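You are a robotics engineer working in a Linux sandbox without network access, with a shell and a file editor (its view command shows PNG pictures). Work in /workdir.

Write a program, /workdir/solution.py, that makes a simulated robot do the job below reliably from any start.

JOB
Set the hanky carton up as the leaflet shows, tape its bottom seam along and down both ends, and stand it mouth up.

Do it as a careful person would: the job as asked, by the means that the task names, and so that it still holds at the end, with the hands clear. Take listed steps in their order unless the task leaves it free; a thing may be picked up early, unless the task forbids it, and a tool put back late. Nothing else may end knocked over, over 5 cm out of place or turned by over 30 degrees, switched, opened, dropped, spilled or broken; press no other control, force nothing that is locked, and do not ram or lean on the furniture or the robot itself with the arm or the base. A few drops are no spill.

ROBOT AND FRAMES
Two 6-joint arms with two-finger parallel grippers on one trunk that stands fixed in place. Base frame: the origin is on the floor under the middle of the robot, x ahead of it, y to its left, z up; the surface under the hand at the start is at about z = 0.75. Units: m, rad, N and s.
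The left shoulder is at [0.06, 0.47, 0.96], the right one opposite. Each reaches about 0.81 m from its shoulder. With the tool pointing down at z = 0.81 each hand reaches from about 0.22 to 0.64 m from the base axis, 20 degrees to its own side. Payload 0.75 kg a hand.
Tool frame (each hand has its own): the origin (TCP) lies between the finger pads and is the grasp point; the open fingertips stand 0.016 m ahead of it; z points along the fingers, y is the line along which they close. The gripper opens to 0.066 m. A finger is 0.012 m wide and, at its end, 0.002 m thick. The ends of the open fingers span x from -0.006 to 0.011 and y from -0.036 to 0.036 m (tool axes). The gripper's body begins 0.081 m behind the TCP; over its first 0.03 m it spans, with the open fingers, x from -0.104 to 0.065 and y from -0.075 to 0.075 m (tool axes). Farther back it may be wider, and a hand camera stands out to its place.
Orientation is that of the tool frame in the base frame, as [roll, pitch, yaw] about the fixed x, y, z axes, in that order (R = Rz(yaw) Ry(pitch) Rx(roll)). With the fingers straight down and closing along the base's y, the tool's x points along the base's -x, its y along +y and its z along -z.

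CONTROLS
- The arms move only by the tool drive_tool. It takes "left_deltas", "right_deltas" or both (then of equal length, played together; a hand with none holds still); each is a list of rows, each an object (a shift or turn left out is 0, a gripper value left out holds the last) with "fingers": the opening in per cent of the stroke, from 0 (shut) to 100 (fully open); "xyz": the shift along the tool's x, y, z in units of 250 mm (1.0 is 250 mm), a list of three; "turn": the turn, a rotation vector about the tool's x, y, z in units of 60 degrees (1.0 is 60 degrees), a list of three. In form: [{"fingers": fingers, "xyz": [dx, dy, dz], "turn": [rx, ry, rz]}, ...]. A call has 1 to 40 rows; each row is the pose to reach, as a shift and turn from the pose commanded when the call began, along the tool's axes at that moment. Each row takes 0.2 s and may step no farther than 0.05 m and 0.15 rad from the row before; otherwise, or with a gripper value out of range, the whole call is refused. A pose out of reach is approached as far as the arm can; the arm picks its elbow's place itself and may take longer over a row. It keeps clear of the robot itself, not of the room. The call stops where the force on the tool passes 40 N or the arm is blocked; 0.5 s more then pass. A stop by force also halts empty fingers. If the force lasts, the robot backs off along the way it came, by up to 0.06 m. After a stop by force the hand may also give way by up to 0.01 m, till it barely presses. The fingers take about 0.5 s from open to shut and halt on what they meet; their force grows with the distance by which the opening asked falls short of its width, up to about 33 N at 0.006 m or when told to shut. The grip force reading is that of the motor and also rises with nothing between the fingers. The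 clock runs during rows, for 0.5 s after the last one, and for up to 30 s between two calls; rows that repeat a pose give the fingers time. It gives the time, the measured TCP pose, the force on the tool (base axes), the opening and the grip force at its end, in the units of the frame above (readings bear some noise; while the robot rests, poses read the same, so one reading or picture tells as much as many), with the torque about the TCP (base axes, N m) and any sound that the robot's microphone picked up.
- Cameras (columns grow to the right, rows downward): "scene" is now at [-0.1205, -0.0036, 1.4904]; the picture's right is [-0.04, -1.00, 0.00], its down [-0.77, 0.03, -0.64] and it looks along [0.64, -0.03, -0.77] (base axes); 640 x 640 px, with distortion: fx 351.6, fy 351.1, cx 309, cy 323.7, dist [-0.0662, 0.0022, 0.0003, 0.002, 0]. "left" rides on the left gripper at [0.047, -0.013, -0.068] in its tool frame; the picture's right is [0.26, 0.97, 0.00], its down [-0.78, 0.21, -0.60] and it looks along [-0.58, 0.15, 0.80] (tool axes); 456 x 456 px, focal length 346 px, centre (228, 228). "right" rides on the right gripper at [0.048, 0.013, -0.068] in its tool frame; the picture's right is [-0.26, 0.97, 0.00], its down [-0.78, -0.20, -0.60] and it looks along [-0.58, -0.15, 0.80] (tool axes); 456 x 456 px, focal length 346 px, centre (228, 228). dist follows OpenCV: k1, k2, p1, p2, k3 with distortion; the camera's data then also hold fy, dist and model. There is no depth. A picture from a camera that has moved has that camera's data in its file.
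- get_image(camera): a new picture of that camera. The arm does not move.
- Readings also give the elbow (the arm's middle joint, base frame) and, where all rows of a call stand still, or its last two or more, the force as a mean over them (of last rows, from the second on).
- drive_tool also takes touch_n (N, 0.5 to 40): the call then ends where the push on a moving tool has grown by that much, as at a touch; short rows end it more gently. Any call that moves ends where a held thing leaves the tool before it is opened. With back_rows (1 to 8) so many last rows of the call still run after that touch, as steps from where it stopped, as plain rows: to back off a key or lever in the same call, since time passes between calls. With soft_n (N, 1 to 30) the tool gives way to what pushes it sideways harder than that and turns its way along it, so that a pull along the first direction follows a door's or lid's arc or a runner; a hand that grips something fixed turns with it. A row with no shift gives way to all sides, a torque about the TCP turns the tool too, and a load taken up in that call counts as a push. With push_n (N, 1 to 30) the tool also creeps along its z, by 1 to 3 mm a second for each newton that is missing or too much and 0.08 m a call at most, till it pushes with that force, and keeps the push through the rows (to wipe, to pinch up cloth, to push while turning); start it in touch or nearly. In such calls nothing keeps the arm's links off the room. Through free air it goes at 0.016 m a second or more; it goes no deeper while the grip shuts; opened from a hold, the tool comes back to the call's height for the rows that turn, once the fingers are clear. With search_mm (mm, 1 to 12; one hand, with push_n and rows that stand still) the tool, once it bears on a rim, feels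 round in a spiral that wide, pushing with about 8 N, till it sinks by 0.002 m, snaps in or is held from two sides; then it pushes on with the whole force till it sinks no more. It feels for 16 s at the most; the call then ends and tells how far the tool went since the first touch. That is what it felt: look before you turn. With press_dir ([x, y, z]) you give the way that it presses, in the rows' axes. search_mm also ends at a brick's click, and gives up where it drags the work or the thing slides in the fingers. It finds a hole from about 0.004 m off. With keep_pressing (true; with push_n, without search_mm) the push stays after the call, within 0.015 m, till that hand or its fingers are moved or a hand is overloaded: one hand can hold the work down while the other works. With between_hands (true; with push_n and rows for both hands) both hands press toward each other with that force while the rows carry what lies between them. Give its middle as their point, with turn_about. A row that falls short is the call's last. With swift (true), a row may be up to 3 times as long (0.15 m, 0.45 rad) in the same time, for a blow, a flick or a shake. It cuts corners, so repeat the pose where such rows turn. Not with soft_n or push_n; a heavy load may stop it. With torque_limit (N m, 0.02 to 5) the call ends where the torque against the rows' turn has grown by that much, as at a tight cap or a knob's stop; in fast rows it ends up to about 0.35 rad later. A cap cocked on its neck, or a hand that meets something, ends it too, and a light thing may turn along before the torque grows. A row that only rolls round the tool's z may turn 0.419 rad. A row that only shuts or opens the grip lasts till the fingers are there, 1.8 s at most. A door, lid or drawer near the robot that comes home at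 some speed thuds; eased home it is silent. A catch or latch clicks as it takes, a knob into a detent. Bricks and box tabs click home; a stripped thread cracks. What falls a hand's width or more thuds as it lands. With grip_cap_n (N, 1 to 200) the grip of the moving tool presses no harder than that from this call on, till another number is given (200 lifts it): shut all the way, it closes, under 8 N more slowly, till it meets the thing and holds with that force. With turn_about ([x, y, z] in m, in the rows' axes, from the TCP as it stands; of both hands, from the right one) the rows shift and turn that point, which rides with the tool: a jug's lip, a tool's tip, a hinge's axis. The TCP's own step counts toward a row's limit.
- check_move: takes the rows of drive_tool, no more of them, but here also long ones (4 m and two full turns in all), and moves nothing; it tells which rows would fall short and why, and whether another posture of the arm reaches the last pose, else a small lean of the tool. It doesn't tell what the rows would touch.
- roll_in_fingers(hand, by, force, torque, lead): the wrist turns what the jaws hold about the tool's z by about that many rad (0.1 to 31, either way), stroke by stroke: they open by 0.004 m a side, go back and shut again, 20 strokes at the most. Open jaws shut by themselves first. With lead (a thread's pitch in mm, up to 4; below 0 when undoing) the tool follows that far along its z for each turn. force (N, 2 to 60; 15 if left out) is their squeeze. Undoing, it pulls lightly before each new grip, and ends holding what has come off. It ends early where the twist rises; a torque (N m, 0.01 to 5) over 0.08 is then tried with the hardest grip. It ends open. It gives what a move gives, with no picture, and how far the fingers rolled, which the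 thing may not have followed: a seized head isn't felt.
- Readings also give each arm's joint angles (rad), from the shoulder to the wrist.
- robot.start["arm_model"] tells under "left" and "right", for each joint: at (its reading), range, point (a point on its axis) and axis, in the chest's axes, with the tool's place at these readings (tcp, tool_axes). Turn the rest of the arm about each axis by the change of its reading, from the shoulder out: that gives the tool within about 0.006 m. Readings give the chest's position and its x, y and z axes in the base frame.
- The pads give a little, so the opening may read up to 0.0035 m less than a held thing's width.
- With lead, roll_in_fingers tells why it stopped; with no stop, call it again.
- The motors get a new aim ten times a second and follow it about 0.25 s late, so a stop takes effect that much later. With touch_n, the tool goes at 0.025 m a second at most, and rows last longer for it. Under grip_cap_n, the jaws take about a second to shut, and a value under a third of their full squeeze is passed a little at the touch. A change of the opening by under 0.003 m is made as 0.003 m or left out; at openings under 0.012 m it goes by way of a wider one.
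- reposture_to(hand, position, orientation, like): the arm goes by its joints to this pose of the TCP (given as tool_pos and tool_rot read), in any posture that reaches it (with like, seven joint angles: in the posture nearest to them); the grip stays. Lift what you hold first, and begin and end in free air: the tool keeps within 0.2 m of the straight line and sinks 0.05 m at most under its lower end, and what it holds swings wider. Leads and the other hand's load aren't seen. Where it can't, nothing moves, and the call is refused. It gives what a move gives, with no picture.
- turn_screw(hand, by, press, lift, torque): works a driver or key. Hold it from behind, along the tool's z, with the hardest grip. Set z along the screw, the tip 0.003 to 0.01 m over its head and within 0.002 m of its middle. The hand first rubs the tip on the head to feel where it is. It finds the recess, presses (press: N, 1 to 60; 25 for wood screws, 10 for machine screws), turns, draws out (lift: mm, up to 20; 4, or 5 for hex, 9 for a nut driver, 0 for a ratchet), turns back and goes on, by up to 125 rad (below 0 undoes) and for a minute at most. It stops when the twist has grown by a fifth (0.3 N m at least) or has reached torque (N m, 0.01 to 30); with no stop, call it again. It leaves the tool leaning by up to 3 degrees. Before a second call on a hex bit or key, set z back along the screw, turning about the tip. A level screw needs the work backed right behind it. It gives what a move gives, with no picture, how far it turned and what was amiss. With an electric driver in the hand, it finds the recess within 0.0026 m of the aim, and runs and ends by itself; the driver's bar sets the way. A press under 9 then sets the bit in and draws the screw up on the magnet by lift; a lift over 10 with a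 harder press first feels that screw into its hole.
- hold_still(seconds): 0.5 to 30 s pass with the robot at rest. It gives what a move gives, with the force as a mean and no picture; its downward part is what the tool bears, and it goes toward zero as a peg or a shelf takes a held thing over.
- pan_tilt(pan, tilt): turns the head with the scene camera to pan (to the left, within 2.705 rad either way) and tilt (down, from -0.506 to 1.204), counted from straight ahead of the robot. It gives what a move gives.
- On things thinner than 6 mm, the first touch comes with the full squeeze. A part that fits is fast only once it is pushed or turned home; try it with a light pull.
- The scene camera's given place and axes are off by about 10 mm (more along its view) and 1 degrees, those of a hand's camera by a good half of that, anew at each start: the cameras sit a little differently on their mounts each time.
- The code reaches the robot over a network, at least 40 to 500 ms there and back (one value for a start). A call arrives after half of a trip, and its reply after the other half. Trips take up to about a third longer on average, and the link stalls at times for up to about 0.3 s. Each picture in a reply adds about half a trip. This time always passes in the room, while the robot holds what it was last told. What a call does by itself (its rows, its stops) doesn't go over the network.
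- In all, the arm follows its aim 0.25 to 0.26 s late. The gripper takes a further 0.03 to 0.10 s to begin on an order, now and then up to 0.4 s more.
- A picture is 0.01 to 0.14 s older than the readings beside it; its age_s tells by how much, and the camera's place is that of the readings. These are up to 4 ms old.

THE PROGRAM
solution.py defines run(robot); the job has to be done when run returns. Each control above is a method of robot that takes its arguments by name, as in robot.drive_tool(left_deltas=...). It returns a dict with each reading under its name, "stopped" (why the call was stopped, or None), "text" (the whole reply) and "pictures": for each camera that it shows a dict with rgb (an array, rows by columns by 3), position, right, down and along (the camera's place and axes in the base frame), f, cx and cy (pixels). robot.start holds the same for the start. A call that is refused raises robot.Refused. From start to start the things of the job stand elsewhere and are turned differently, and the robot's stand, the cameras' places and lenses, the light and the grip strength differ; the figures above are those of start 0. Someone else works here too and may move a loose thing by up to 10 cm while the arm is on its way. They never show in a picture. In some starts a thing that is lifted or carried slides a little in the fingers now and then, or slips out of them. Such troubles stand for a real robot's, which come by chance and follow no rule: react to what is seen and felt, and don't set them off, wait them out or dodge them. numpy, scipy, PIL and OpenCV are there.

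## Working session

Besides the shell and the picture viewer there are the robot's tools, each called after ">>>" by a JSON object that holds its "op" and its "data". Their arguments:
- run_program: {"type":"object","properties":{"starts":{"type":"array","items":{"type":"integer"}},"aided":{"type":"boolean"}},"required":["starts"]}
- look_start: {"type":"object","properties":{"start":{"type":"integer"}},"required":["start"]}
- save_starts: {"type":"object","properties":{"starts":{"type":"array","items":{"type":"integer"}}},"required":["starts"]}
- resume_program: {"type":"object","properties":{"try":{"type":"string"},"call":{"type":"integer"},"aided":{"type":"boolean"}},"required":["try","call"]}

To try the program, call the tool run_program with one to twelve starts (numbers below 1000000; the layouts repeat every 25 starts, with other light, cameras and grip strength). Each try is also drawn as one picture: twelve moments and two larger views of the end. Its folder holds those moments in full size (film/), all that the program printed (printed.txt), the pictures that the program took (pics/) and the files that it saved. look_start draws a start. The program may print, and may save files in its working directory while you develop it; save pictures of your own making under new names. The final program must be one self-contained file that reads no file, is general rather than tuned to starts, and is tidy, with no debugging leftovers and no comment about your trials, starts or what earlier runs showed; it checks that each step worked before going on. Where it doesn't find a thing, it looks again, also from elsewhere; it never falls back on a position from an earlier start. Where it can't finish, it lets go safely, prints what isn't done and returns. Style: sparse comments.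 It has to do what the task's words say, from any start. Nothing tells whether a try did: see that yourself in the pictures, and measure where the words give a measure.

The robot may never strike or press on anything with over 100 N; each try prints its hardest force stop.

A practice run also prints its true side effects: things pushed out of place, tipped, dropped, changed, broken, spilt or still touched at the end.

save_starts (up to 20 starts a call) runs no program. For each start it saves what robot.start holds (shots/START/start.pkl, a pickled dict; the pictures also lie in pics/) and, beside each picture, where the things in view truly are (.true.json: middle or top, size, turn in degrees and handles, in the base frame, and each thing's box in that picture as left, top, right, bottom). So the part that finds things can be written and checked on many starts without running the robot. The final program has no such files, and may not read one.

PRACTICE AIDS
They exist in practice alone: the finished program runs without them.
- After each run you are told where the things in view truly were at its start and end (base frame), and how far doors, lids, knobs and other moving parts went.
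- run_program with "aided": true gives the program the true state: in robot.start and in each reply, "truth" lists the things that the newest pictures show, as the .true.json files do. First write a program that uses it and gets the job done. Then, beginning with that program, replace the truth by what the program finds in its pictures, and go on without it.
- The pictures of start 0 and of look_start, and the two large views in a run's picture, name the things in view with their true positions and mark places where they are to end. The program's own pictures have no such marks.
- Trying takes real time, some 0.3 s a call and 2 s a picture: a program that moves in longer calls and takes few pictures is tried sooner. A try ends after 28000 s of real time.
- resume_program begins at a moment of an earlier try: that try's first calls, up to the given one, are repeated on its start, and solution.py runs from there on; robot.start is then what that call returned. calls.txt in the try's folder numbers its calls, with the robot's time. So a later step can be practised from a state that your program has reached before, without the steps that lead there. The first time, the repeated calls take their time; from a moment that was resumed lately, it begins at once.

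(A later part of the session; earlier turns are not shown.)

```bash
cd /workdir && ls && wc -l f/*.py && ls m runs | head -150 | tr '\n' ' '
```

```text
L
LL
R
RL
S
TL
__pycache__
ba.pkl
ba.py
build.py
chk.py
chk2.py
chk3.py
chk4.py
design.py
dry.py
ds.py
eg.py
eh.py
ev.py
f
f_old1
f_old2
f_old3
f_old4
fitk.py
fitm.py
fk2.py
gp.py
ko.py
ko2.py
lib.py
lst.py
m
mk.sh
mock.py
mont.py
ov.py
pics
pt.py
qs.py
runs
shots
show.py
solution.py
src
start0
t.py
t1.py
t10.py
t11.py
t2.py
t3.py
t4.py
t5.py
t6.py
t7.py
t8.py
t9.py
tl.py
tp.py
v
vis.py
  240 f/00_head.py
  236 f/10_rig.py
  240 f/20_sight.py
   83 f/30_eyes.py
  111 f/50_open.py
  149 f/55_fold.py
  181 f/60_tape.py
   47 f/70_flip.py
  227 f/80_job.py
  129 f/dev.py
 1643 total
m: a.py a_old.py b.py c.py d.py e.py g.py p.py r.py t.py t2.py x.py  runs: 003_start1 004_start1 005_start6 006_start6 007_start6 008_start6 009_start6 010_start6 011_start6 012_start6 013_start6 014_start6 015_start6 016_start6 017_start6 018_start11 018_start3 018_start6 019_start6 020_start6 021_start6 022_start6 023_start6 024_start6 025_start6 026_start6 027_start6 028_start6 029_start6 030_start6 031_start6 032_start6 033_start6 034_start6 035_start6 036_start6 037_start6 038_start6 039_start6 040_start6 041_start6 042_start6 043_start6 044_start6 045_start6 046_start6 047_start10 047_start6 048_start10 048_start6 049_start10 050_start10 051_start10 052_start10 053_start10 054_start10 055_start10 056_start10 057_start10 058_start10 059_start0 059_start1 059_start17 059_start2 059_start3 059_start7 060_start0 061_start17 062_start17 063_start17 064_start17 065_start1 065_start2 065_start22 065_start5 065_start7 066_start5 067_start5 068_start2 069_start10 069_start13 069_start2 069_start22 069_start5 070_start22 071_start22 072_start22 073_start31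 073_start46 074_start27 074_start31 074_start46 075_start31 076_start100 076_start101 076_start103 076_start104 076_start105 076_start107 076_start108 076_start109 077_start103 077_start107 077_start110 077_start111 077_start112 077_start113 077_start114 077_start116 077_start119 078_start111 079_start103 079_start104 079_start107 079_start110 079_start111 079_start119 080_start102 080_start106 080_start107 080_start110 080_start111 080_start114 080_start115 080_start117 080_start118 080_start119 081_start106 082_start106 083_start106 084_start106 085_start106 086_start106 087_start117 088_start103 
```

```bash
cd /workdir && cat f/00_head.py f/10_rig.py
```

```text
import collections
import contextlib
import itertools
import re

import cv2
import numpy as np
from scipy.ndimage import map_coordinates, maximum_filter
from scipy.optimize import minimize
from scipy.sparse import coo_matrix
from scipy.sparse.csgraph import connected_components
from scipy.spatial.transform import Rotation

X, Y, Z = np.eye(3)
HANDS = ('left', 'right')
SIDE = {'left': -1, 'right': 1}
TABLE = 0.75
OPEN = 0.066
TIP = 0.016
LONG, SHORT, HIGH, FLAP = 0.21, 0.14, 0.11, 0.07
LID = TABLE + FLAP + HIGH + 0.003
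FLAT_TOP = TABLE + 0.0115
SHOULDER = {'left': np.array([0.06, 0.47, 0.96]), 'right': np.array([0.06, -0.47, 0.96])}
LIMITS = np.array([[-3.05, 3.05], [-1.81, 1.22], [0.2, 3.1], [-3.05, 3.05], [-1.83, 2.19], [-3.05, 3.05]])
CHAIN = ((2, (0, 0, 0)), (1, (0.06, 0, 0.3)), (1, (0, 0, 0.2)), (2, (0, 0, 0.1)), (1, (0, 0, 0.105)), (2, (0, 0, 0.095)))
STIFFNESS = np.array([80, 110, 110, 52, 100, 11])
FRICTION = np.radians([0.1, 0.75, 0.4, 0.22, 0.25, 0.25])
FIRST_SAG, FULL_SAG = np.radians([[0, -0.37, -0.12, 0, 0, 0], [0, -0.8, -0.36, 0, 0, 0]])
rad = np.radians
norm = np.linalg.norm


class Trouble(Exception):
    pass


class OutOfReach(Trouble):
    pass


# ---------------------------------------------------------------- geometry

def unit(v):
    return np.asarray(v, float) / norm(v)


def rot(v):
    return cv2.Rodrigues(np.array(v, float))[0]


def rvec(R):
    return Rotation.from_matrix(R).as_rotvec()


def wrap(a):
    return (a + np.pi) % (2 * np.pi) - np.pi


def heading(a):
    return np.array([np.cos(a), np.sin(a), 0])


def azimuth(v):
    return np.arctan2(v[1], v[0])


def frame(z, x):
    z = unit(z)
    x = unit(x - z * (z @ x))
    return np.array([x, np.cross(z, x), z]).T


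def block(*ranges):
    return np.array(list(itertools.product(*ranges)))


def tool(tip, R, point=(0, 0, TIP)):
    return tip - R @ point, R


def stands(old, new, n):
    """Steps from one stand to another; a stand is a middle and a level axis."""
    turn = wrap(azimuth(new[1]) - azimuth(old[1]))
    return [(old[0] + t * (new[0] - old[0]), rot(Z * turn * t) @ old[1]) for t in np.linspace(0, 1, n + 1)[1:]]


def fk(hand, q):
    p, R, points, axes = SHOULDER[hand], np.eye(3), [], []
    for (axis, link), angle in zip(CHAIN, q):
        a = Z * SIDE[hand] if axis == 2 else Y
        points.append(p)
        axes.append(R @ a)
        R = R @ rot(a * angle)
        p = p + R @ link
    return p, R, np.c_[np.cross(axes, p - np.array(points)), axes].T


def postures(hand, p, R):
    """Both wrist solutions for a tool pose, and the reach that is left."""
    s, upper, crook = SIDE[hand], np.hypot(0.06, 0.3), np.arctan2(0.06, 0.3)
    w = p - 0.2 * R[:, 2] - SHOULDER[hand]
    bend = np.arccos(np.clip((w @ w - upper ** 2 - 0.09) / (0.6 * upper), -1, 1))
    waist = azimuth(w)
    lift = np.arctan2(np.hypot(w[0], w[1]), w[2]) - np.arctan2(0.3 * np.sin(bend), upper + 0.3 * np.cos(bend)) - crook
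    M = (rot(Z * waist) @ rot(Y * (lift + bend + crook))).T @ R
    a, b, c = s * np.arctan2(M[1, 2], M[0, 2]), np.arccos(np.clip(M[2, 2], -1, 1)), s * np.arctan2(M[2, 1], -M[2, 0])
    arm = [s * waist, lift, bend + crook]
    return np.array([arm + [a, b, c], arm + [wrap(a + np.pi), -b, wrap(c + np.pi)]]), upper + 0.3 - norm(w)


def ik(hand, p, R, near):
    return min(postures(hand, p, R)[0], key=lambda q: np.abs(wrap(q - near))[3:] @ [3, 1, 1])


def allowed(q, margin=0.08):
    return np.all(q > LIMITS[:, 0] + margin) and np.all(q < LIMITS[:, 1] - margin)


def posture(hand, pose, bend):
    """The joints for a pose, with the wrist bent to the given side if its range allows."""
    return max(postures(hand, *pose)[0], key=lambda q: 2 * allowed(q, 0.03) + (bend * q[4] > 0))


def between(a, b, step=0.04, turn=0.12, n=None):
    shift, spin = b[0] - a[0], rvec(b[1] @ a[1].T)
    n = n or int(max(1, np.ceil(norm(shift) / step), np.ceil(norm(spin) / turn)))
    return [(a[0] + shift * k / n, rot(spin * k / n) @ a[1]) for k in range(1, n + 1)]


# ---------------------------------------------------------------- cameras

class View:
    """A picture with its camera; R's columns are right, down and along."""

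    def __init__(self, data, name, q=None):
        self.name, self.q, self.rgb = name, q, np.asarray(data['rgb'], np.uint8)
        self.K = np.array([[data['f'], 0, data['cx'] - 0.5], [0, data.get('fy', data['f']), data['cy'] - 0.5], [0, 0, 1]])
        self.dist = np.array(data.get('dist', np.zeros(5)), float)
        self.p = self.told_p = np.array(data['position'], float)
        self.R = self.told_R = Rotation.from_matrix(np.array([data[k] for k in ('right', 'down', 'along')]).T).as_matrix()

    def correct(self, error):
        p, R = self.told_p, self.told_R
        if self.q is not None:
            p0, R0, _ = fk(self.name, self.q)
            p1, R1, _ = fk(self.name, self.q + error[6:])
            p, R = p1 + R1 @ R0.T @ (p - p0), R1 @ R0.T @ R
        self.p, self.R = p + R @ error[:3], R @ rot(error[3:6])
        return self

    def local_rays(self, uv):
        xy = cv2.undistortPoints(np.array(uv, float).reshape(-1, 1, 2), self.K, self.dist)[:, 0]
        rays = np.c_[xy, np.ones(len(xy))]
        return rays / norm(rays, axis=1, keepdims=True)

    def project(self, points):
        d = (np.asarray(points) - self.p) @ self.R
        depth = np.maximum(d[..., 2], 0.4 * norm(d, axis=-1))
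        x, y = d[..., 0] / depth, d[..., 1] / depth
        k1, k2, p1, p2, k3 = self.dist
        r = x * x + y * y
        s = 1 + r * (k1 + r * (k2 + r * k3))
        x, y = x * s + 2 * p1 * x * y + p2 * (r + 2 * x * x), y * s + p1 * (r + 2 * y * y) + 2 * p2 * x * y
        uv = np.stack([self.K[0, 0] * x + self.K[0, 2], self.K[1, 1] * y + self.K[1, 2]], -1)
        return np.where((depth == d[..., 2])[..., None], uv, -1e4)


def finger_mask(views):
    """True where a hand's own open fingers don't hide the room."""
    bright = np.percentile([v.rgb.max(2) for v in views], 75, axis=0)
    return cv2.erode((bright > 0.62 * np.median(bright)).astype(np.uint8), np.ones((15, 15)))


def features(view, mask):
    grey = cv2.GaussianBlur(cv2.cvtColor(view.rgb, cv2.COLOR_RGB2GRAY), (0, 0), 0.6)
    grey = np.clip(grey * (200 / np.percentile(grey, 95)), 0, 255).astype(np.uint8)
    points, codes = cv2.SIFT_create(1500, contrastThreshold=0.015).detectAndCompute(grey, mask)
    if len(points) < 2:
        return np.zeros((0, 3)), None
    return view.local_rays(np.array([k.pt for k in points]) - 0.25), np.sqrt(codes / codes.sum(1, keepdims=True))


def tracks(views):
    """Spots seen in several views: for each sighting its view, its spot and its ray."""
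    masks = {h: finger_mask([v for v in views if v.name == h]) for h in HANDS}
    found = [features(v, masks.get(v.name)) for v in views]
    first = np.cumsum([0] + [len(rays) for rays, _ in found])
    links = [np.zeros((2, 0), int)]
    for i, j in itertools.combinations([k for k, f in enumerate(found) if len(f[0]) > 20], 2):
        likeness = found[i][1] @ found[j][1].T
        second, best = np.sqrt(np.maximum(2 - 2 * np.partition(likeness, -2, axis=1)[:, -2:], 0)).T
        a = np.flatnonzero(best < 0.75 * second)
        b = likeness.argmax(1)[a]
        if len(a) >= 12:
            u, w = found[i][0][a], found[j][0][b]
            _, good = cv2.findEssentialMat(u[:, :2] / u[:, 2:], w[:, :2] / w[:, 2:], np.eye(3), cv2.RANSAC, 0.999, 0.003)
            if good is not None and np.count_nonzero(good) >= 10:
                links.append(np.array([a + first[i], b + first[j]])[:, good.ravel() > 0])
    links = np.hstack(links)
    spot = connected_components(coo_matrix((np.ones(links.shape[1]), links), (first[-1],) * 2), directed=False)[1]
    view = np.repeat(np.arange(len(views)), np.diff(first))
    _, which, count = np.unique(spot * len(views) + view, return_inverse=True, return_counts=True)
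    keep = count[which] == 1
    keep &= np.bincount(spot, keep)[spot] >= 3
    return view[keep], np.unique(spot[keep], return_inverse=True)[1], np.vstack([f[0] for f in found])[keep]


def fit_errors(views):
    """Joint offsets and camera mount errors that make all views agree, and how many sightings of each camera then do."""
    view, spot, local = tracks(views)
    gather = coo_matrix((np.ones(len(spot)), (spot, np.arange(len(spot))))).tocsr()
    mount = [0.005] * 3 + [0.008] * 3
    spread = np.r_[np.tile(mount + [0.025, 0.005, 0.005, 0.06, 0.035, 0.04], 2), [0.01] * 3 + [0.02] * 3]
    split = lambda x: {'left': x[:12], 'right': x[12:24], 'scene': x[24:]}

    def misses(x, weight):
        for v in views:
            v.correct(split(x)[v.name])
        eyes = np.array([v.p for v in views])[view]
        rays = np.einsum('nij,nj->ni', np.array([v.R for v in views])[view], local)
        M = (np.eye(3) - rays[:, :, None] * rays[:, None]) * weight[:, None, None]
        A = (gather @ M.reshape(-1, 9)).reshape(-1, 3, 3) + 1e-9 * np.eye(3)
        d = np.linalg.solve(A, (gather @ np.einsum('nij,nj->ni', M, eyes))[..., None])[spot, :, 0] - eyes
        far = np.maximum((d * rays).sum(1), 0.01)
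        return 350 * np.cross(rays, d) / far[:, None], far, eyes[:, 2] + d[:, 2] - FLAT_TOP

    x, weight = np.zeros(30), np.ones(len(spot))
    for scale in np.maximum(25 * 0.72 ** np.arange(18), 0.6):
        for _ in range(2):
            e, far, height = misses(x, weight)
            trust = (far > 0.08) / (1 + (e ** 2).sum(1) / scale ** 2) + 1e-6
            weight = trust / np.maximum(far, 0.08) ** 2
        flat = np.abs(height) < 0.007
        flat = flat * trust / (1 + ((height - np.median(np.r_[0, height[flat]])) / 0.0015) ** 2)
        flat /= flat.sum() + 30
        e, *J = [np.r_[m.ravel(), flat @ z] for m, _, z in (misses(x + d, weight) for d in 1e-6 * np.eye(31, 30, -1))]
        J = (J - e).T / 1e-6
        weighted = J.T * np.r_[np.repeat(trust, 3) / (2 * scale) ** 2, (scale < 3) / 0.0003 ** 2]
        x = x - np.linalg.solve(weighted @ J + np.diag(spread ** -2), weighted @ e + x / spread ** 2)
    return split(x), collections.Counter(views[k].name for k in view[norm(misses(x, weight)[0], axis=1) < 1])


# ---------------------------------------------------------------- the robot

SURVEY = {'left': [[0.4, 0.3, 1.4, 0.6, 1.4, 0.3], [0.8, -0.1, 2.2, 1.0, 0.5, 0.1], [0.8, -0.4, 2.3, -0.9, 0.4, 0.6],
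                   [0.9, 0.1, 1.4, -1.0, 1.6, -0.2], [1.2, -0.1, 2.0, -1.1, 1.2, -0.9], [1.0, 0.0, 1.6, -0.9, 0.9, -1.9],
                   [0.5, -0.8, 2.3, -0.5, 0.4, -2.4], [0.2, 0.0, 1.4, 0.9, 1.7, -0.4]],
          'right': [[1.1, -0.4, 2.2, -0.4, 0.6, 1.4], [0.9, -0.05, 2.1, -0.3, 0.6, 1.0], [1.0, 0.0, 1.8, -1.1, 0.9, -1.9],
                    [0.2, -0.9, 2.4, 0.0, 0.4, -1.6], [0.3, 0.4, 1.3, 0.6, 1.6, -0.6], [0.7, -0.1, 2.3, 2.1, 0.7, -0.8],
                    [0.5, 0.4, 2.0, 2.3, 1.4, -0.4], [0.1, 0.2, 2.5, 2.1, 1.2, 0.4]]}
GAZES = ((-0.1, 0.9), (-0.45, 0.85), (0.25, 0.85))
PARKED = np.array([0.15, -0.05, 1.45, 0.3, 1.5, 0.0])
DECKS = np.array([[0.18, 0.83], [0.205, 0.8]])
HAND_PARTS = [block((-0.003, 0.003), (-0.036, 0.036), (0, TIP)), block((-0.037, 0.022), (-0.076, 0.076), (-0.08, -0.105)),
              block((-0.115, -0.03), (-0.022, 0.022), (-0.095, -0.145)), block((0.02, 0.062), (-0.026, 0.026), (-0.07, -0.09)),
              block((-0.03, 0.03), (-0.03, 0.03), (-0.1, -0.2))]
HULL = np.vstack(HAND_PARTS)
EMPTY = (0, np.zeros(3), TIP * Z)


def displaced(hand, pose, q, offsets):
    p0, R0, _ = fk(hand, q)
    p1, R1, _ = fk(hand, q + offsets)
    return pose[0] + p1 - p0, R1 @ R0.T @ pose[1]


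def joint_step(hand, q, shift, spin):
    J = fk(hand, q)[2] * np.c_[[1, 1, 1, 0.2, 0.2, 0.2]]
    return J.T @ np.linalg.solve(J @ J.T + 3e-4 * np.eye(6), np.r_[shift, 0.2 * spin])


def off_trunk(p, R):
    """The room between a hand and the robot's own base."""
    return ((p + HULL @ R.T)[:, None, [0, 2]] - DECKS).max(2).min()


def reachable(poses, margin=0.012, room=0.004):
    return all(left > margin and any(map(allowed, qs)) and off_trunk(*poses[h]) > room
               for h, (qs, left) in ((h, postures(h, *pose)) for h, pose in poses.items()))


def thinned(hand, path):
    """Tool poses along a fine joint path, one for each row."""
    poses, out, last = [fk(hand, q)[:2] for q in path], [], 0
    for k in range(1, len(path) - 1):
        a, b = poses[last], poses[k + 1]
        if norm(b[0] - a[0]) > 0.04 or norm(rvec(b[1] @ a[1].T)) > 0.13 or np.abs(path[k + 1] - path[last]).max() > 0.18:
            out.append(poses[k])
            last = k
    return out + poses[-1:]


class Rig:
    """Both arms, moved and read in true base coordinates."""

    def __init__(self, robot):
        self.robot, self.reply = robot, robot.start
        self.error = {'left': np.zeros(12), 'right': np.zeros(12), 'scene': np.zeros(6)}
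        self.sent, self.sag = {h: self.told(h) for h in HANDS}, {h: FIRST_SAG for h in HANDS}
        self.aim, self.trim, self.push, self.drag = {}, {}, {}, {}
        self.load = {h: EMPTY for h in HANDS}
        self.heard, self.head = [], None
        self.relax(*HANDS)

    def told(self, hand):
        return np.array(self.reply[hand + '_tool_pos']), Rotation.from_euler('xyz', self.reply[hand + '_tool_rot']).as_matrix()

    def told_joints(self, hand):
        return np.delete(self.reply[hand + '_joint angles'], 2)

    def joints(self, hand):
        return self.told_joints(hand) + self.error[hand][6:]

    def pose(self, hand):
        return displaced(hand, self.told(hand), self.told_joints(hand), self.error[hand][6:])

    def force(self, hand):
        return np.array(self.reply[hand + '_force'])

    def width(self, hand):
        return self.reply[hand + '_width']

    def look(self, camera):
        data = self.robot.get_image(camera=camera)['pictures'][camera]
        return View(data, camera, self.told_joints(camera) if camera in HANDS else None).correct(self.error[camera])

    def gaze(self, pan, tilt):
        if self.head != (pan, tilt):
            self.reply, self.head = self.robot.pan_tilt(pan=pan, tilt=tilt), (pan, tilt)

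    def wait(self, seconds):
        self.reply = self.robot.hold_still(seconds=seconds)

    def drive(self, paths, grip=None, push=None, **options):
        """Plays a list of poses for each hand while its push changes to the given force."""
        n, told = max(map(len, paths.values())), {}
        for h, path in paths.items():
            forces = np.linspace(self.push[h], (push or {}).get(h, np.zeros(3)), n + 1)[1:]
            last, told[h], self.push[h] = ik(h, *self.aim[h], self.joints(h)), [self.sent[h]], forces[-1]
            for pose, force in zip(path + path[-1:] * (n - len(path)), forces):
                q = ik(h, *pose, last)
                self.drag[h] = np.clip(self.drag[h] + wrap(q - last) / 0.006, -1, 1)
                self.trim[h] = self.trim[h] * np.exp(-norm(fk(h, last)[0] - pose[0]) / 0.05)
                weight, middle, nose = self.load[h]
                wrench = np.r_[force + weight * Z, np.cross(pose[1] @ nose, force) + np.cross(pose[1] @ middle, weight * Z)]
                lead = self.trim[h] + self.sag[h] + FRICTION * self.drag[h] + wrench @ fk(h, q)[2] / STIFFNESS
                told[h].append(displaced(h, pose, q, lead - self.error[h][6:]))
                last = q
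        rows = {h: [] for h in paths}
        for k in range(n):
            parts = max(len(between(*told[h][k:k + 2], 0.048, 0.145)) for h in paths)
            for h in paths:
                rows[h] += between(*told[h][k:k + 2], n=parts)
        for k in range(0, len(next(iter(rows.values()))), 40):
            self.send({h: r[k:k + 40] for h, r in rows.items()}, grip, options)
        self.aim.update({h: path[-1] for h, path in paths.items()})

    def send(self, rows, grip, options):
        deltas = {}
        for h, poses in rows.items():
            p0, R0 = self.sent[h]
            width = grip.get(h) if isinstance(grip, dict) else grip
            fingers = {} if width is None else {'fingers': float(np.clip(100 * width / OPEN, 0, 100))}
            deltas[h + '_deltas'] = [{'xyz': ((p - p0) @ R0 / 0.25).tolist(), 'turn': (rvec(R0.T @ R) / rad(60)).tolist(), **fingers}
                                     for p, R in poses]
        self.reply = self.robot.drive_tool(**deltas, **options)
        text = self.reply['text']
        self.heard += re.findall(r'\w+', ' '.join(re.findall('heard: (.*)', text)))
        self.sent.update({h: poses[-1] for h, poses in rows.items()})
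        if 'left the tool' in text:
            self.load['right'] = EMPTY
        if self.reply['stopped'] or 'as far as the arm can' in text:
            self.restart(*rows)
            raise Trouble(self.reply['stopped']) if self.reply['stopped'] else OutOfReach('a pose is out of reach')

    def move(self, ways, grip=None, step=0.04, passes=0, **options):
        """Straight moves through the given poses, the hands in step; the soft joints' lag is trimmed out, except along a push."""
        ways = {h: [self.aim[h]] + (w if isinstance(w, list) else [w]) for h, w in ways.items()}
        paths = {h: [] for h in ways}
        for k in range(max(map(len, ways.values())) - 1):
            legs = {h: (w[min(k, len(w) - 1)], w[min(k + 1, len(w) - 1)]) for h, w in ways.items()}
            n = max(len(between(*leg, step)) for leg in legs.values())
            for h, leg in legs.items():
                paths[h] += between(*leg, n=n)
        for _ in range(passes + 1):
            self.drive(paths, grip, **options)
            worst = 0
            for h in ways:
                (p, R), force = self.pose(h), self.push[h]
                lag = self.aim[h][0] - p
                lag -= force * (lag @ force) / (force @ force + 1e-6)
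                change = joint_step(h, self.joints(h), lag, rvec(self.aim[h][1] @ R.T))
                self.drag[h] = np.clip(self.drag[h] + change / 0.01, -1, 1)
                self.trim[h], worst = np.clip(self.trim[h] + 0.7 * change, -0.05, 0.05), max(worst, norm(lag))
            if worst < 0.002:
                break
            paths = {h: [self.aim[h]] for h in ways}

    def lower(self, hand, pose):
        """Goes down to a pose unless something is felt on the way; tells whether it got there."""
        with contextlib.suppress(Trouble):
            self.move({hand: pose}, step=0.008, touch_n=12)
        return self.pose(hand)[0][2] < pose[0][2] + 0.008

    def by(self, hand, shift):
        return self.aim[hand][0] + shift, self.aim[hand][1]

    def relax(self, *hands):
        for h in hands:
            self.aim[h], self.push[h] = self.pose(h), np.zeros(3)
            self.trim[h], self.drag[h] = np.zeros((2, 6))

    def restart(self, *hands):
        """The commanded pose has become the measured one, which has sagged already."""
        for h in hands:
            self.sent[h], self.sag[h] = self.told(h), FULL_SAG
        self.relax(*hands)

    def grip(self, hand, width, **options):
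        self.reply = self.robot.drive_tool(**{hand + '_deltas': [{'fingers': 100 * width / OPEN}]}, **options)
        return self.width(hand)

    def swing(self, goals, grip=None, via=None, bend=1):
        """Free moves to postures or poses: the wrist goes by its joints, the tool along a line through the via points."""
        paths, ends = {}, {}
        for h, goal in goals.items():
            start = ik(h, *self.aim[h], self.joints(h))
            ends[h] = posture(h, goal, bend) if isinstance(goal, tuple) else np.array(goal, float)
            line = np.array([self.aim[h][0], *(via or {}).get(h, []), fk(h, ends[h])[0]])
            gone = np.r_[0, np.cumsum(norm(np.diff(line, axis=0), axis=1) + 1e-6)]
            q, fine = start, [start]
            for t in np.linspace(0, 1, 161)[1:-1]:
                q = np.r_[q[:3], (start + t * (ends[h] - start))[3:]]
                for _ in range(2):
                    p, _, J = fk(h, q)
                    J = J[:3, :3]
                    q[:3] += J.T @ np.linalg.solve(J @ J.T + 1e-4 * np.eye(3), [np.interp(t * gone[-1], gone, c) for c in line.T] - p)
                fine.append(q)
            paths[h], self.trim[h] = thinned(h, fine + [ends[h]]), np.zeros(6)
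        with contextlib.suppress(OutOfReach):
            self.drive(paths, grip)
        for h, q in ends.items():
            p, R = paths[h][-1]
            if np.abs(self.joints(h) - q).max() > 0.6 or norm(self.pose(h)[0] - p) > 0.04 or norm(self.aim[h][0] - p) > 1e-6:
                high = p + np.clip(1.02 - p[2], 0, 0.12) * Z, R
                self.reposture(h, ik(h, *high, q) if reachable({h: high}) else q)
                self.move({h: (p, R)}, grip, step=0.025)

    def reposture(self, hand, q):
        told = q - self.error[hand][6:]
        p, R, _ = fk(hand, told)
        try:
            self.reply = self.robot.reposture_to(hand=hand, position=p.tolist(), like=np.insert(told, 2, 0).tolist(),
                                                 orientation=Rotation.from_matrix(R).as_euler('xyz').tolist())
        except self.robot.Refused as refusal:
            raise Trouble(str(refusal))
        self.restart(hand)

    def park(self, *hands):
        self.swing({h: PARKED for h in hands}, via={h: [np.r_[self.aim[h][0][:2], max(1.06, self.aim[h][0][2])]] for h in hands})

    def calibrate(self):
        """Shows the room to all three cameras until enough of its spots agree."""
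        views = []
        for gaze in GAZES:
            self.gaze(*gaze)
            for left, right in zip(*SURVEY.values()):
                self.swing({'left': left, 'right': right}, OPEN)
                views += [self.look(h) for h in HANDS]
            self.park(*HANDS)
            views.append(self.look('scene'))
            self.error, agree = fit_errors(views)
            self.relax(*HANDS)
            if agree['scene'] > 25 and min(agree[h] for h in HANDS) > 200:
                return
        raise Trouble('the cameras do not agree on where things are')
```

```bash
cd /workdir && cat f/20_sight.py f/30_eyes.py
```

```text
# ---------------------------------------------------------------- fitting outlines to pictures

DIRECTIONS = 12


def arm_mask(view, joints):
    """True where the arms may hide the room."""
    mask = np.zeros(view.rgb.shape[:2], np.uint8)
    for hand, q in joints.items():
        p, R, _ = fk(hand, q)
        parts = [p + part @ R.T for part in HAND_PARTS + [np.r_[HAND_PARTS[0], block((-0.02, 0.02), (-0.055, 0.055), (-0.06, -0.08))]]]
        links = np.array([fk(hand, q[:k])[0] for k in (2, 4)])
        parts += [t * links[0] + (1 - t) * links[1] + block(*[(-0.03, 0.03)] * 3) for t in np.linspace(0, 1, 12) if view.name != hand]
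        for uv in map(view.project, parts):
            if uv.min() > -1e4:
                cv2.fillConvexPoly(mask, cv2.convexHull(uv.astype(np.int32)), 1)
    return cv2.dilate(mask, np.ones((5, 5)))


def tones(rgb):
    """Brightness, warmth and greenness on a log scale."""
    mix = np.array([[0.33, 0.33, 0.33], [1.2, 0, -1.2], [-0.8, 1.6, -0.8]], np.float32)
    return np.log(rgb.astype(np.float32) + 0.12 * float(np.percentile(rgb, 90))) @ mix.T


def blueness(rgb):
    warmth = tones(rgb)[..., 1]
    return np.clip(np.median(warmth[200:450, 150:550]) - warmth, 0.3, 1.6)


class Sight:
    """How surely a picture shows an edge, by direction and pixel: sharp for fitting, soft for searching."""

    def __init__(self, view, hidden, layers, least=0.03):
        self.view, self.hidden = view, hidden
        y, x = np.mgrid[-7:8, -7:8]
        power = []
        for a in np.arange(DIRECTIONS) * np.pi / DIRECTIONS:
            along, across = x * np.cos(a) + y * np.sin(a), y * np.cos(a) - x * np.sin(a)
            kernel = across * np.exp(-0.5 * ((along / 2.6) ** 2 + (across / 0.85) ** 2))
            power.append((cv2.filter2D(layers, -1, 2 * kernel / np.abs(kernel).sum()).reshape(*hidden.shape, -1) ** 2).sum(2))
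        noise = 9 * np.median(np.array(power)[:, ::3, ::3]) + least ** 2
        self.sharp, self.soft = [], []
        for k, p in enumerate(power):
            a = k * np.pi / DIRECTIONS
            sides = [cv2.warpAffine(p, np.array([[1, 0, -s * np.sin(a)], [0, 1, s * np.cos(a)]]), p.shape[::-1]) for s in (1, -1)]
            edge = (p >= np.maximum(*sides)) * p / (p + noise + 4 * power[k - DIRECTIONS // 2]) * (hidden == 0)
            edge = edge.astype(np.float32) * max(abs(np.sin(a)), abs(np.cos(a))) ** -1
            clutter = cv2.GaussianBlur(edge, (0, 0), 7)
            self.sharp.append(2.8 * (cv2.GaussianBlur(edge, (0, 0), 1.0) - clutter))
            self.soft.append(8 * (cv2.GaussianBlur(edge, (0, 0), 2.4) - clutter))
        self.sharp, self.soft = np.array(self.sharp + self.sharp[:1]), np.array(self.soft + self.soft[:1])

    def match(self, strokes, soft=False, order=1):
        """The length of edge, in pixels, that is found along short strokes (..., n, 2, 3)."""
        uv = self.view.project(strokes)
        middle, d = (uv[..., 0, :] + uv[..., 1, :]) / 2, uv[..., 1, :] - uv[..., 0, :]
        where = [np.arctan2(d[..., 1], d[..., 0]) % np.pi * DIRECTIONS / np.pi, middle[..., 1], middle[..., 0]]
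        return (map_coordinates(self.soft if soft else self.sharp, where, order=order) * np.hypot(d[..., 0], d[..., 1])).sum(-1)

    def rate(self, strokes):
        """The share of an outline that is seen, and its merit; strokes that fall on each other count once."""
        uv = self.view.project(strokes)
        middle, d = uv.mean(1), uv[:, 1] - uv[:, 0]
        length = norm(d, axis=1) + 1e-6
        along, across = d / length[:, None], d[:, ::-1] * [1, -1] / length[:, None]
        ahead, aside = (middle @ axis.T - (middle * axis).sum(1) for axis in (along, across))
        overlap = np.clip((length[:, None] + length) / 2 - np.abs(ahead), 0, np.minimum(length[:, None], length)) / length
        weight = 1 / np.maximum((overlap * np.exp(-(aside / 2.5) ** 2) * (along @ along.T) ** 16).sum(0), 1)
        found = self.match(strokes[:, None]) @ weight
        clear = (length * map_coordinates(1 - self.hidden, middle.T[::-1], order=0)) @ weight
        return found / (clear + 20), found - 0.15 * clear

    def search(self, strokes_at, spots, yaws, keep=6):
        """The best few stands (x, y, yaw) of an outline on a grid of spots (rows, columns, 3)."""
        scores = np.array([self.match(strokes_at(yaw) + spots[:, :, None, None], True, 0) for yaw in yaws])
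        peaks = np.argwhere(scores == maximum_filter(scores, 5))
        peaks = sorted(peaks, key=lambda k: -scores[tuple(k)])[:keep]
        return [np.r_[spots[i, j, :2], yaws[k]] for k, i, j in peaks]

    def refine(self, strokes_of, start, steps, doubt=np.inf, soft=(True, False)):
        x = np.zeros(len(start))
        for blurred in soft:
            cost = lambda x: np.sum((x / doubt) ** 2) - self.match(strokes_of(start + x * steps), blurred)
            simplex = x + np.eye(len(x) + 1, len(x), -1) * (1 if blurred else 0.5)
            x = minimize(cost, x, method='Nelder-Mead', options={'initial_simplex': simplex, 'xatol': 0.03, 'fatol': 0.05}).x
        return start + x * steps


def grid(x, y, step):
    return np.stack(np.broadcast_arrays(np.arange(*x, step)[:, None], np.arange(*y, step), 0), -1)


def strokes_along(lines, step):
    strokes = []
    for line in lines:
        for a, b in zip(line, line[1:]):
            t = np.linspace(0, 1, int(norm(b - a) / step + 0.01) + 2)[:, None]
            strokes.append(np.stack([a + t[:-1] * (b - a), a + t[1:] * (b - a)], 1))
    return np.vstack(strokes)


def silhouettes(solids, eye):
    """The closed outlines of convex solids as seen from eye."""
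    axes = frame(solids[0].mean(0) - eye, [0.3, 0.5, 0.7])
    rays = [(solid - eye) @ axes for solid in solids]
    hulls = [cv2.convexHull((d[:, :2] / d[:, 2:]).astype(np.float32), returnPoints=False)[:, 0] for d in rays]
    return [solid[np.r_[hull, hull[0]]] for solid, hull in zip(solids, hulls)]


def in_view(strokes, sheets, eye):
    """Which strokes no rectangular sheet hides from eye."""
    points = strokes.mean(1)[:, None]
    origin, a, b = sheets[:, 0], sheets[:, 1] - sheets[:, 0], sheets[:, 3] - sheets[:, 0]
    normal, ray = np.cross(a, b), (eye - points) / norm(eye - points, axis=-1, keepdims=True)
    t = ((origin - points) * normal).sum(-1) / ((ray * normal).sum(-1) + 1e-12)
    hit = points + t[..., None] * ray - origin
    inside = [np.abs((hit * side).sum(-1) / (side * side).sum(-1) - 0.5) < 0.5 for side in (a, b)]
    return ~((t > 0.001) & inside[0] & inside[1]).any(1)


# ---------------------------------------------------------------- the carton and the gun

Carton = collections.namedtuple('Carton', 'rest shear flaps place u seen merit')


def carton_sheets(shear, flaps):
    """Walls, flaps and label in the carton's own axes: x along the long walls, y toward the mouth, z toward the label.
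    The bottom flaps' angles go front, right, back, left."""
    long, short = 0.1065 * X, 0.0722 * np.array([np.cos(rad(shear)), 0, np.sin(rad(shear))])
    corners, sheets = np.array([-long - short, long - short, long + short, short - long]), []
    for k, (a, b, angle) in enumerate(zip(corners, np.roll(corners, -1, 0), flaps)):
        along, half = unit(b - a), 0.0555 - 0.003 * (k % 2)
        sheets.append([a - half * Y, b - half * Y, b + half * Y, a + half * Y])
        a, b = a + 0.002 * along, b - 0.002 * along
        bent = np.sin(rad(angle)) * np.cross(along, Y) - np.cos(rad(angle)) * Y
        for hinge, reach in ((half * Y, FLAP * Y), (-half * Y, (FLAP + 0.0015) * bent)):
            sheets.append([a + hinge, a + hinge + reach, b + hinge + reach, b + hinge])
    label = short + block((-0.088, 0.012), (-0.0365, 0.0365), (0.002,))
    return np.array(sheets + [label[[0, 1, 3, 2]], label[[3, 2, 0, 1]]])


def carton_pose(rest, x):
    """The middle and the axes of a carton that lies, stands bottom up or stands mouth up at x = (x, y, yaw, shear)."""
    u = heading(x[2])
    mouth, height = {'lying': (np.cross(Z, u), 0.002 + 0.0722 * np.sin(rad(x[3]))), 'bottom up': (-Z, 0.1255), 'mouth up': (Z, 0.057)}[rest]
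    return np.array([x[0], x[1], TABLE + height]), np.array([u, mouth, np.cross(u, mouth)]).T


def carton_strokes(rest, x, flaps, step, eye=None):
    """The carton's edges; with an eye, also which of them it can see."""
    middle, axes = carton_pose(rest, x)
    sheets = middle + carton_sheets(x[3], flaps) @ axes.T
    strokes = strokes_along(sheets, step)
    return strokes if eye is None else (strokes, in_view(strokes, sheets, eye))


def fit_carton(sight, shape, spots, yaws):
    """Fits a shape (rest, shear, flaps) to a picture; the flaps are taken as expected unless the picture clearly differs."""
    (rest, shear, expected), eye, centre = shape, sight.view.p, spots.mean((0, 1))

    def visible(x, flaps, step=0.009):
        strokes, shown = carton_strokes(rest, x, flaps, step, eye)
        return strokes[shown]

    def polish(x, flaps):
        shown = carton_strokes(rest, x, flaps, 0.009, eye)[1]
        steps = [0.005, 0.005, 0.03, 3 * (shear > 5)]
        return sight.refine(lambda x: carton_strokes(rest, x, flaps, 0.009)[shown], x, steps, np.array([99, 99, 99, 1.4]))

    def merit(x, flaps):
        return sight.rate(visible(x, flaps))[1] - 15 * np.sum(np.abs(flaps - expected) > 9) - ((x[3] - shear) / 4) ** 2

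    flaps = np.array(expected)
    stands = sight.search(lambda yaw: visible([*centre[:2], yaw, shear], flaps, 0.03) - centre, spots, yaws)
    x = max((polish(np.r_[stand, shear], flaps) for stand in stands), key=lambda x: merit(x, flaps))
    if rest == 'bottom up' and min(expected) < 80:
        for k in (1, 3, 0, 2):
            tries = [np.where(np.arange(4) == k, angle, flaps) for angle in range(-12, 100 if k % 2 else 70, 3)]
            flaps = max(tries, key=lambda flaps: merit(x, flaps))
        x = polish(x, flaps)
    return Carton(rest, x[3], flaps, np.r_[x[:2], TABLE], heading(x[2]), sight.rate(visible(x, flaps))[0], merit(x, flaps))


def disc(x, y, r, *heights):
    return np.array([[x, y, z] + r * heading(a) for z in heights for a in np.arange(24) * np.pi / 12])


GUN_BLUE = [disc(0, 0, 0.036, 0.025), block((-0.188, -0.064), (-0.0365, -0.0155), (-0.013, 0.015))]
GUN_REST = [disc(0, 0, 0.053, -0.024, 0.024), disc(0, 0, 0.053, 0.024), disc(0.1055, -0.06, 0.012, -0.024, 0.024),
            np.array([[x, y, z] for x, y in ((-0.07, 0.025), (-0.07, -0.037), (0.115, -0.066), (0.03, 0.025)) for z in (-0.029, -0.026)])]
GUN_HEIGHT = TABLE + 0.029


def fit_lying_gun(sight, spots):
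    """Finds the blue hub and handle; gives how well they are seen, and the gun's origin and axes."""
    def outline(x, step=0.008):
        origin, G = np.array([x[0], x[1], GUN_HEIGHT]), rot(Z * x[2])
        return origin, G, strokes_along(silhouettes(GUN_BLUE, (sight.view.p - origin) @ G), step)

    def placed(x, local):
        return [x[0], x[1], GUN_HEIGHT] + local @ rot(Z * x[2]).T

    centre, fits = spots.mean((0, 1)), []
    for x in sight.search(lambda yaw: placed([0, 0, yaw], outline([*centre[:2], yaw], 0.025)[2]), spots, rad(np.arange(-180, 180, 8)), 3):
        local = outline(x)[2]
        x = sight.refine(lambda x: placed(x, local), x, [0.005, 0.005, 0.05])
        fits.append((*sight.rate(placed(x, local)), outline(x)[:2]))
    return max(fits, key=lambda fit: fit[1])[::2]


def fit_held_gun(sight, origin, G):
    """Starts from where the gun should be; it may have turned between the fingers."""
    def moved(x):
        turned = G @ rot(x[3:])
        return origin + G @ (HANDLE + x[:3]) - turned @ HANDLE, turned

    def strokes(x):
        origin, turned = moved(x)
        return origin + local @ turned.T

    local = strokes_along(silhouettes(GUN_BLUE + GUN_REST, (sight.view.p - origin) @ G), 0.008)
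    tries = block(np.arange(-0.016, 0.017, 0.004), (0,), np.arange(-0.012, 0.013, 0.004), (0,), rad(np.arange(-12, 31, 2)), (0,))
    x = tries[np.argmax(sight.match(np.array([strokes(x) for x in tries]), True, 0))]
    for soft in (True, False):
        local = strokes_along(silhouettes(GUN_BLUE + GUN_REST, (sight.view.p - moved(x)[0]) @ moved(x)[1]), 0.008)
        x = sight.refine(strokes, x, [0.003] * 3 + [0.02] * 3, np.array([3, 0.3, 3, 0.5, 3, 0.5]), (soft,))
    return sight.rate(strokes(x))[0], moved(x)


def tape_contrast(view, start, along, across, pieces):
    """For each 2 cm of a strip, how much its colour differs from the card on both sides."""
    a, b = np.meshgrid(np.linspace(-0.06, 0.06, 61), np.linspace(0.004, 0.016, 7))
    points = start + (b + 0.02 * np.arange(pieces)[:, None, None])[..., None] * along + a[..., None] * across
    patch = cv2.remap(view.rgb, view.project(points).astype(np.float32).reshape(-1, 61, 2), None, cv2.INTER_LINEAR)
    colour = tones(patch).reshape(pieces, 7, 61, 3).mean(1) * [0.5, 1, 1]
    return max((np.min([norm(np.median(colour[:, k + 11:k + 32], 1) - colour[:, k + side:k + side + 6].mean(1), axis=1)
                        for side in (1, 37)], 0) for k in range(18)), key=np.sum)


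FLAT, TUBE = ('lying', 2, (0, 0, 0, 0)), ('lying', 86, (0, 0, 0, 0))
STANDING, ONE_IN, TWO_IN, CREASED, FOLDED, CLOSED = (('bottom up', 88, flaps) for flaps in (
    (0, 0, 0, 0), (0, 0, 0, 54), (0, 54, 0, 54), (0, 90, 0, 90), (45, 90, 45, 90), (90, 90, 90, 90)))
UPRIGHT = ('mouth up', 89, (90, 90, 90, 90))
SHAPES = (FLAT, TUBE, STANDING, ONE_IN, TWO_IN, CREASED, FOLDED, CLOSED, UPRIGHT)
NEAR = grid((0.33, 0.56), (-0.2, 0.15), 0.008), rad(np.arange(-130, -14, 5))
WIDE = grid((0.26, 0.68), (-0.42, 0.34), 0.01)


class Eyes:
    """Finds things with the head's camera."""

    def __init__(self, rig):
        self.rig = rig

    def sights(self, layers=tones, least=0.03):
        """Looks from one direction after the other; a few pictures are averaged against the grain."""
        for gaze in GAZES:
            self.rig.gaze(*gaze)
            views = [self.rig.look('scene') for _ in range(3)]
            hidden = arm_mask(views[0], {h: self.rig.joints(h) for h in HANDS})
            yield Sight(views[0], hidden, layers(np.mean([view.rgb for view in views], 0)), least)

    def table_edge(self):
        """The farthest line that runs across nearly all of the near side."""
        xs = np.arange(0.17, 0.37, 0.002)
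        line = strokes_along([np.array([[0, -0.45, TABLE], [0, 0.35, TABLE]])], 0.01)[:80].reshape(10, 8, 2, 3)
        for sight in self.sights():
            found = [sight.match(line @ rot(Z * a) + xs[:, None, None, None, None] * X) for a in rad(np.arange(-3, 3.1, 0.5))]
            found = np.sort(found)[..., :7].mean(2).max(0)
            edges = xs[(found == maximum_filter(found, 7)) & (found > 7)]
            if len(edges):
                return edges[-1]
        raise Trouble("the table's edge is not to be seen")

    def carton(self, *shapes):
        """The carton in the best fitting of the given shapes."""
        for sight in self.sights():
            for wide in (False, True)[shapes[0] == FLAT:]:
                fits = [fit_carton(sight, shape, *((WIDE, rad(np.arange(-160, 200 if shape[0] == 'lying' else 20, 5))) if wide else NEAR))
                        for shape in shapes]
                best = max(fits, key=lambda fit: fit.merit)
                if best.seen > (0.22 if wide else 0.26) and best.merit > 55:
                    return best
        raise Trouble('the carton is not to be seen as it should be')

    def gun(self):
        for sight in self.sights(blueness, 0.1):
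            seen, pose = fit_lying_gun(sight, grid((0.26, 0.68), (-0.64, 0.3), 0.008))
            if seen > 0.3:
                return pose
        raise Trouble('the tape gun is not to be seen')

    def held_gun(self):
        """The gun's origin and axes in the tool frame."""
        p, R = self.rig.pose('right')
        for sight in self.sights():
            seen, (origin, G) = fit_held_gun(sight, p + R @ HELD[0], R @ HELD[1])
            if seen > 0.22 and norm(origin + G @ HANDLE - p) < 0.015:
                return (origin - p) @ R, R.T @ G
        raise Trouble('the tape gun sits badly in the hand')

    def again(self, old):
        return self.carton((old.rest, old.shear, tuple(old.flaps)))

    def confirm_carton(self, old):
        new = self.again(old)
        if norm(new.place - old.place) > 0.013 or norm(new.u - old.u) > 0.1:
            raise Trouble('the carton has moved')

    def confirm_gun(self, origin, G):
        new = self.gun()
        if norm(new[0] - origin) > 0.008 or np.abs(new[1] - G).max() > 0.08:
            raise Trouble('the tape gun has moved')

    def tail_is_long(self, camera, place, out):
        first, second = tape_contrast(self.rig.look(camera), np.r_[place[:2], LID] + 0.108 * out, -Z, np.cross(Z, out), 2)
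        return first > 0.07 and second > 0.4 * first

    def seam_is_taped(self, place, u):
        return np.sum(tape_contrast(self.rig.look('scene'), np.r_[place[:2], LID] - 0.1 * u, u, np.cross(Z, u), 10) > 0.05) >= 8
```

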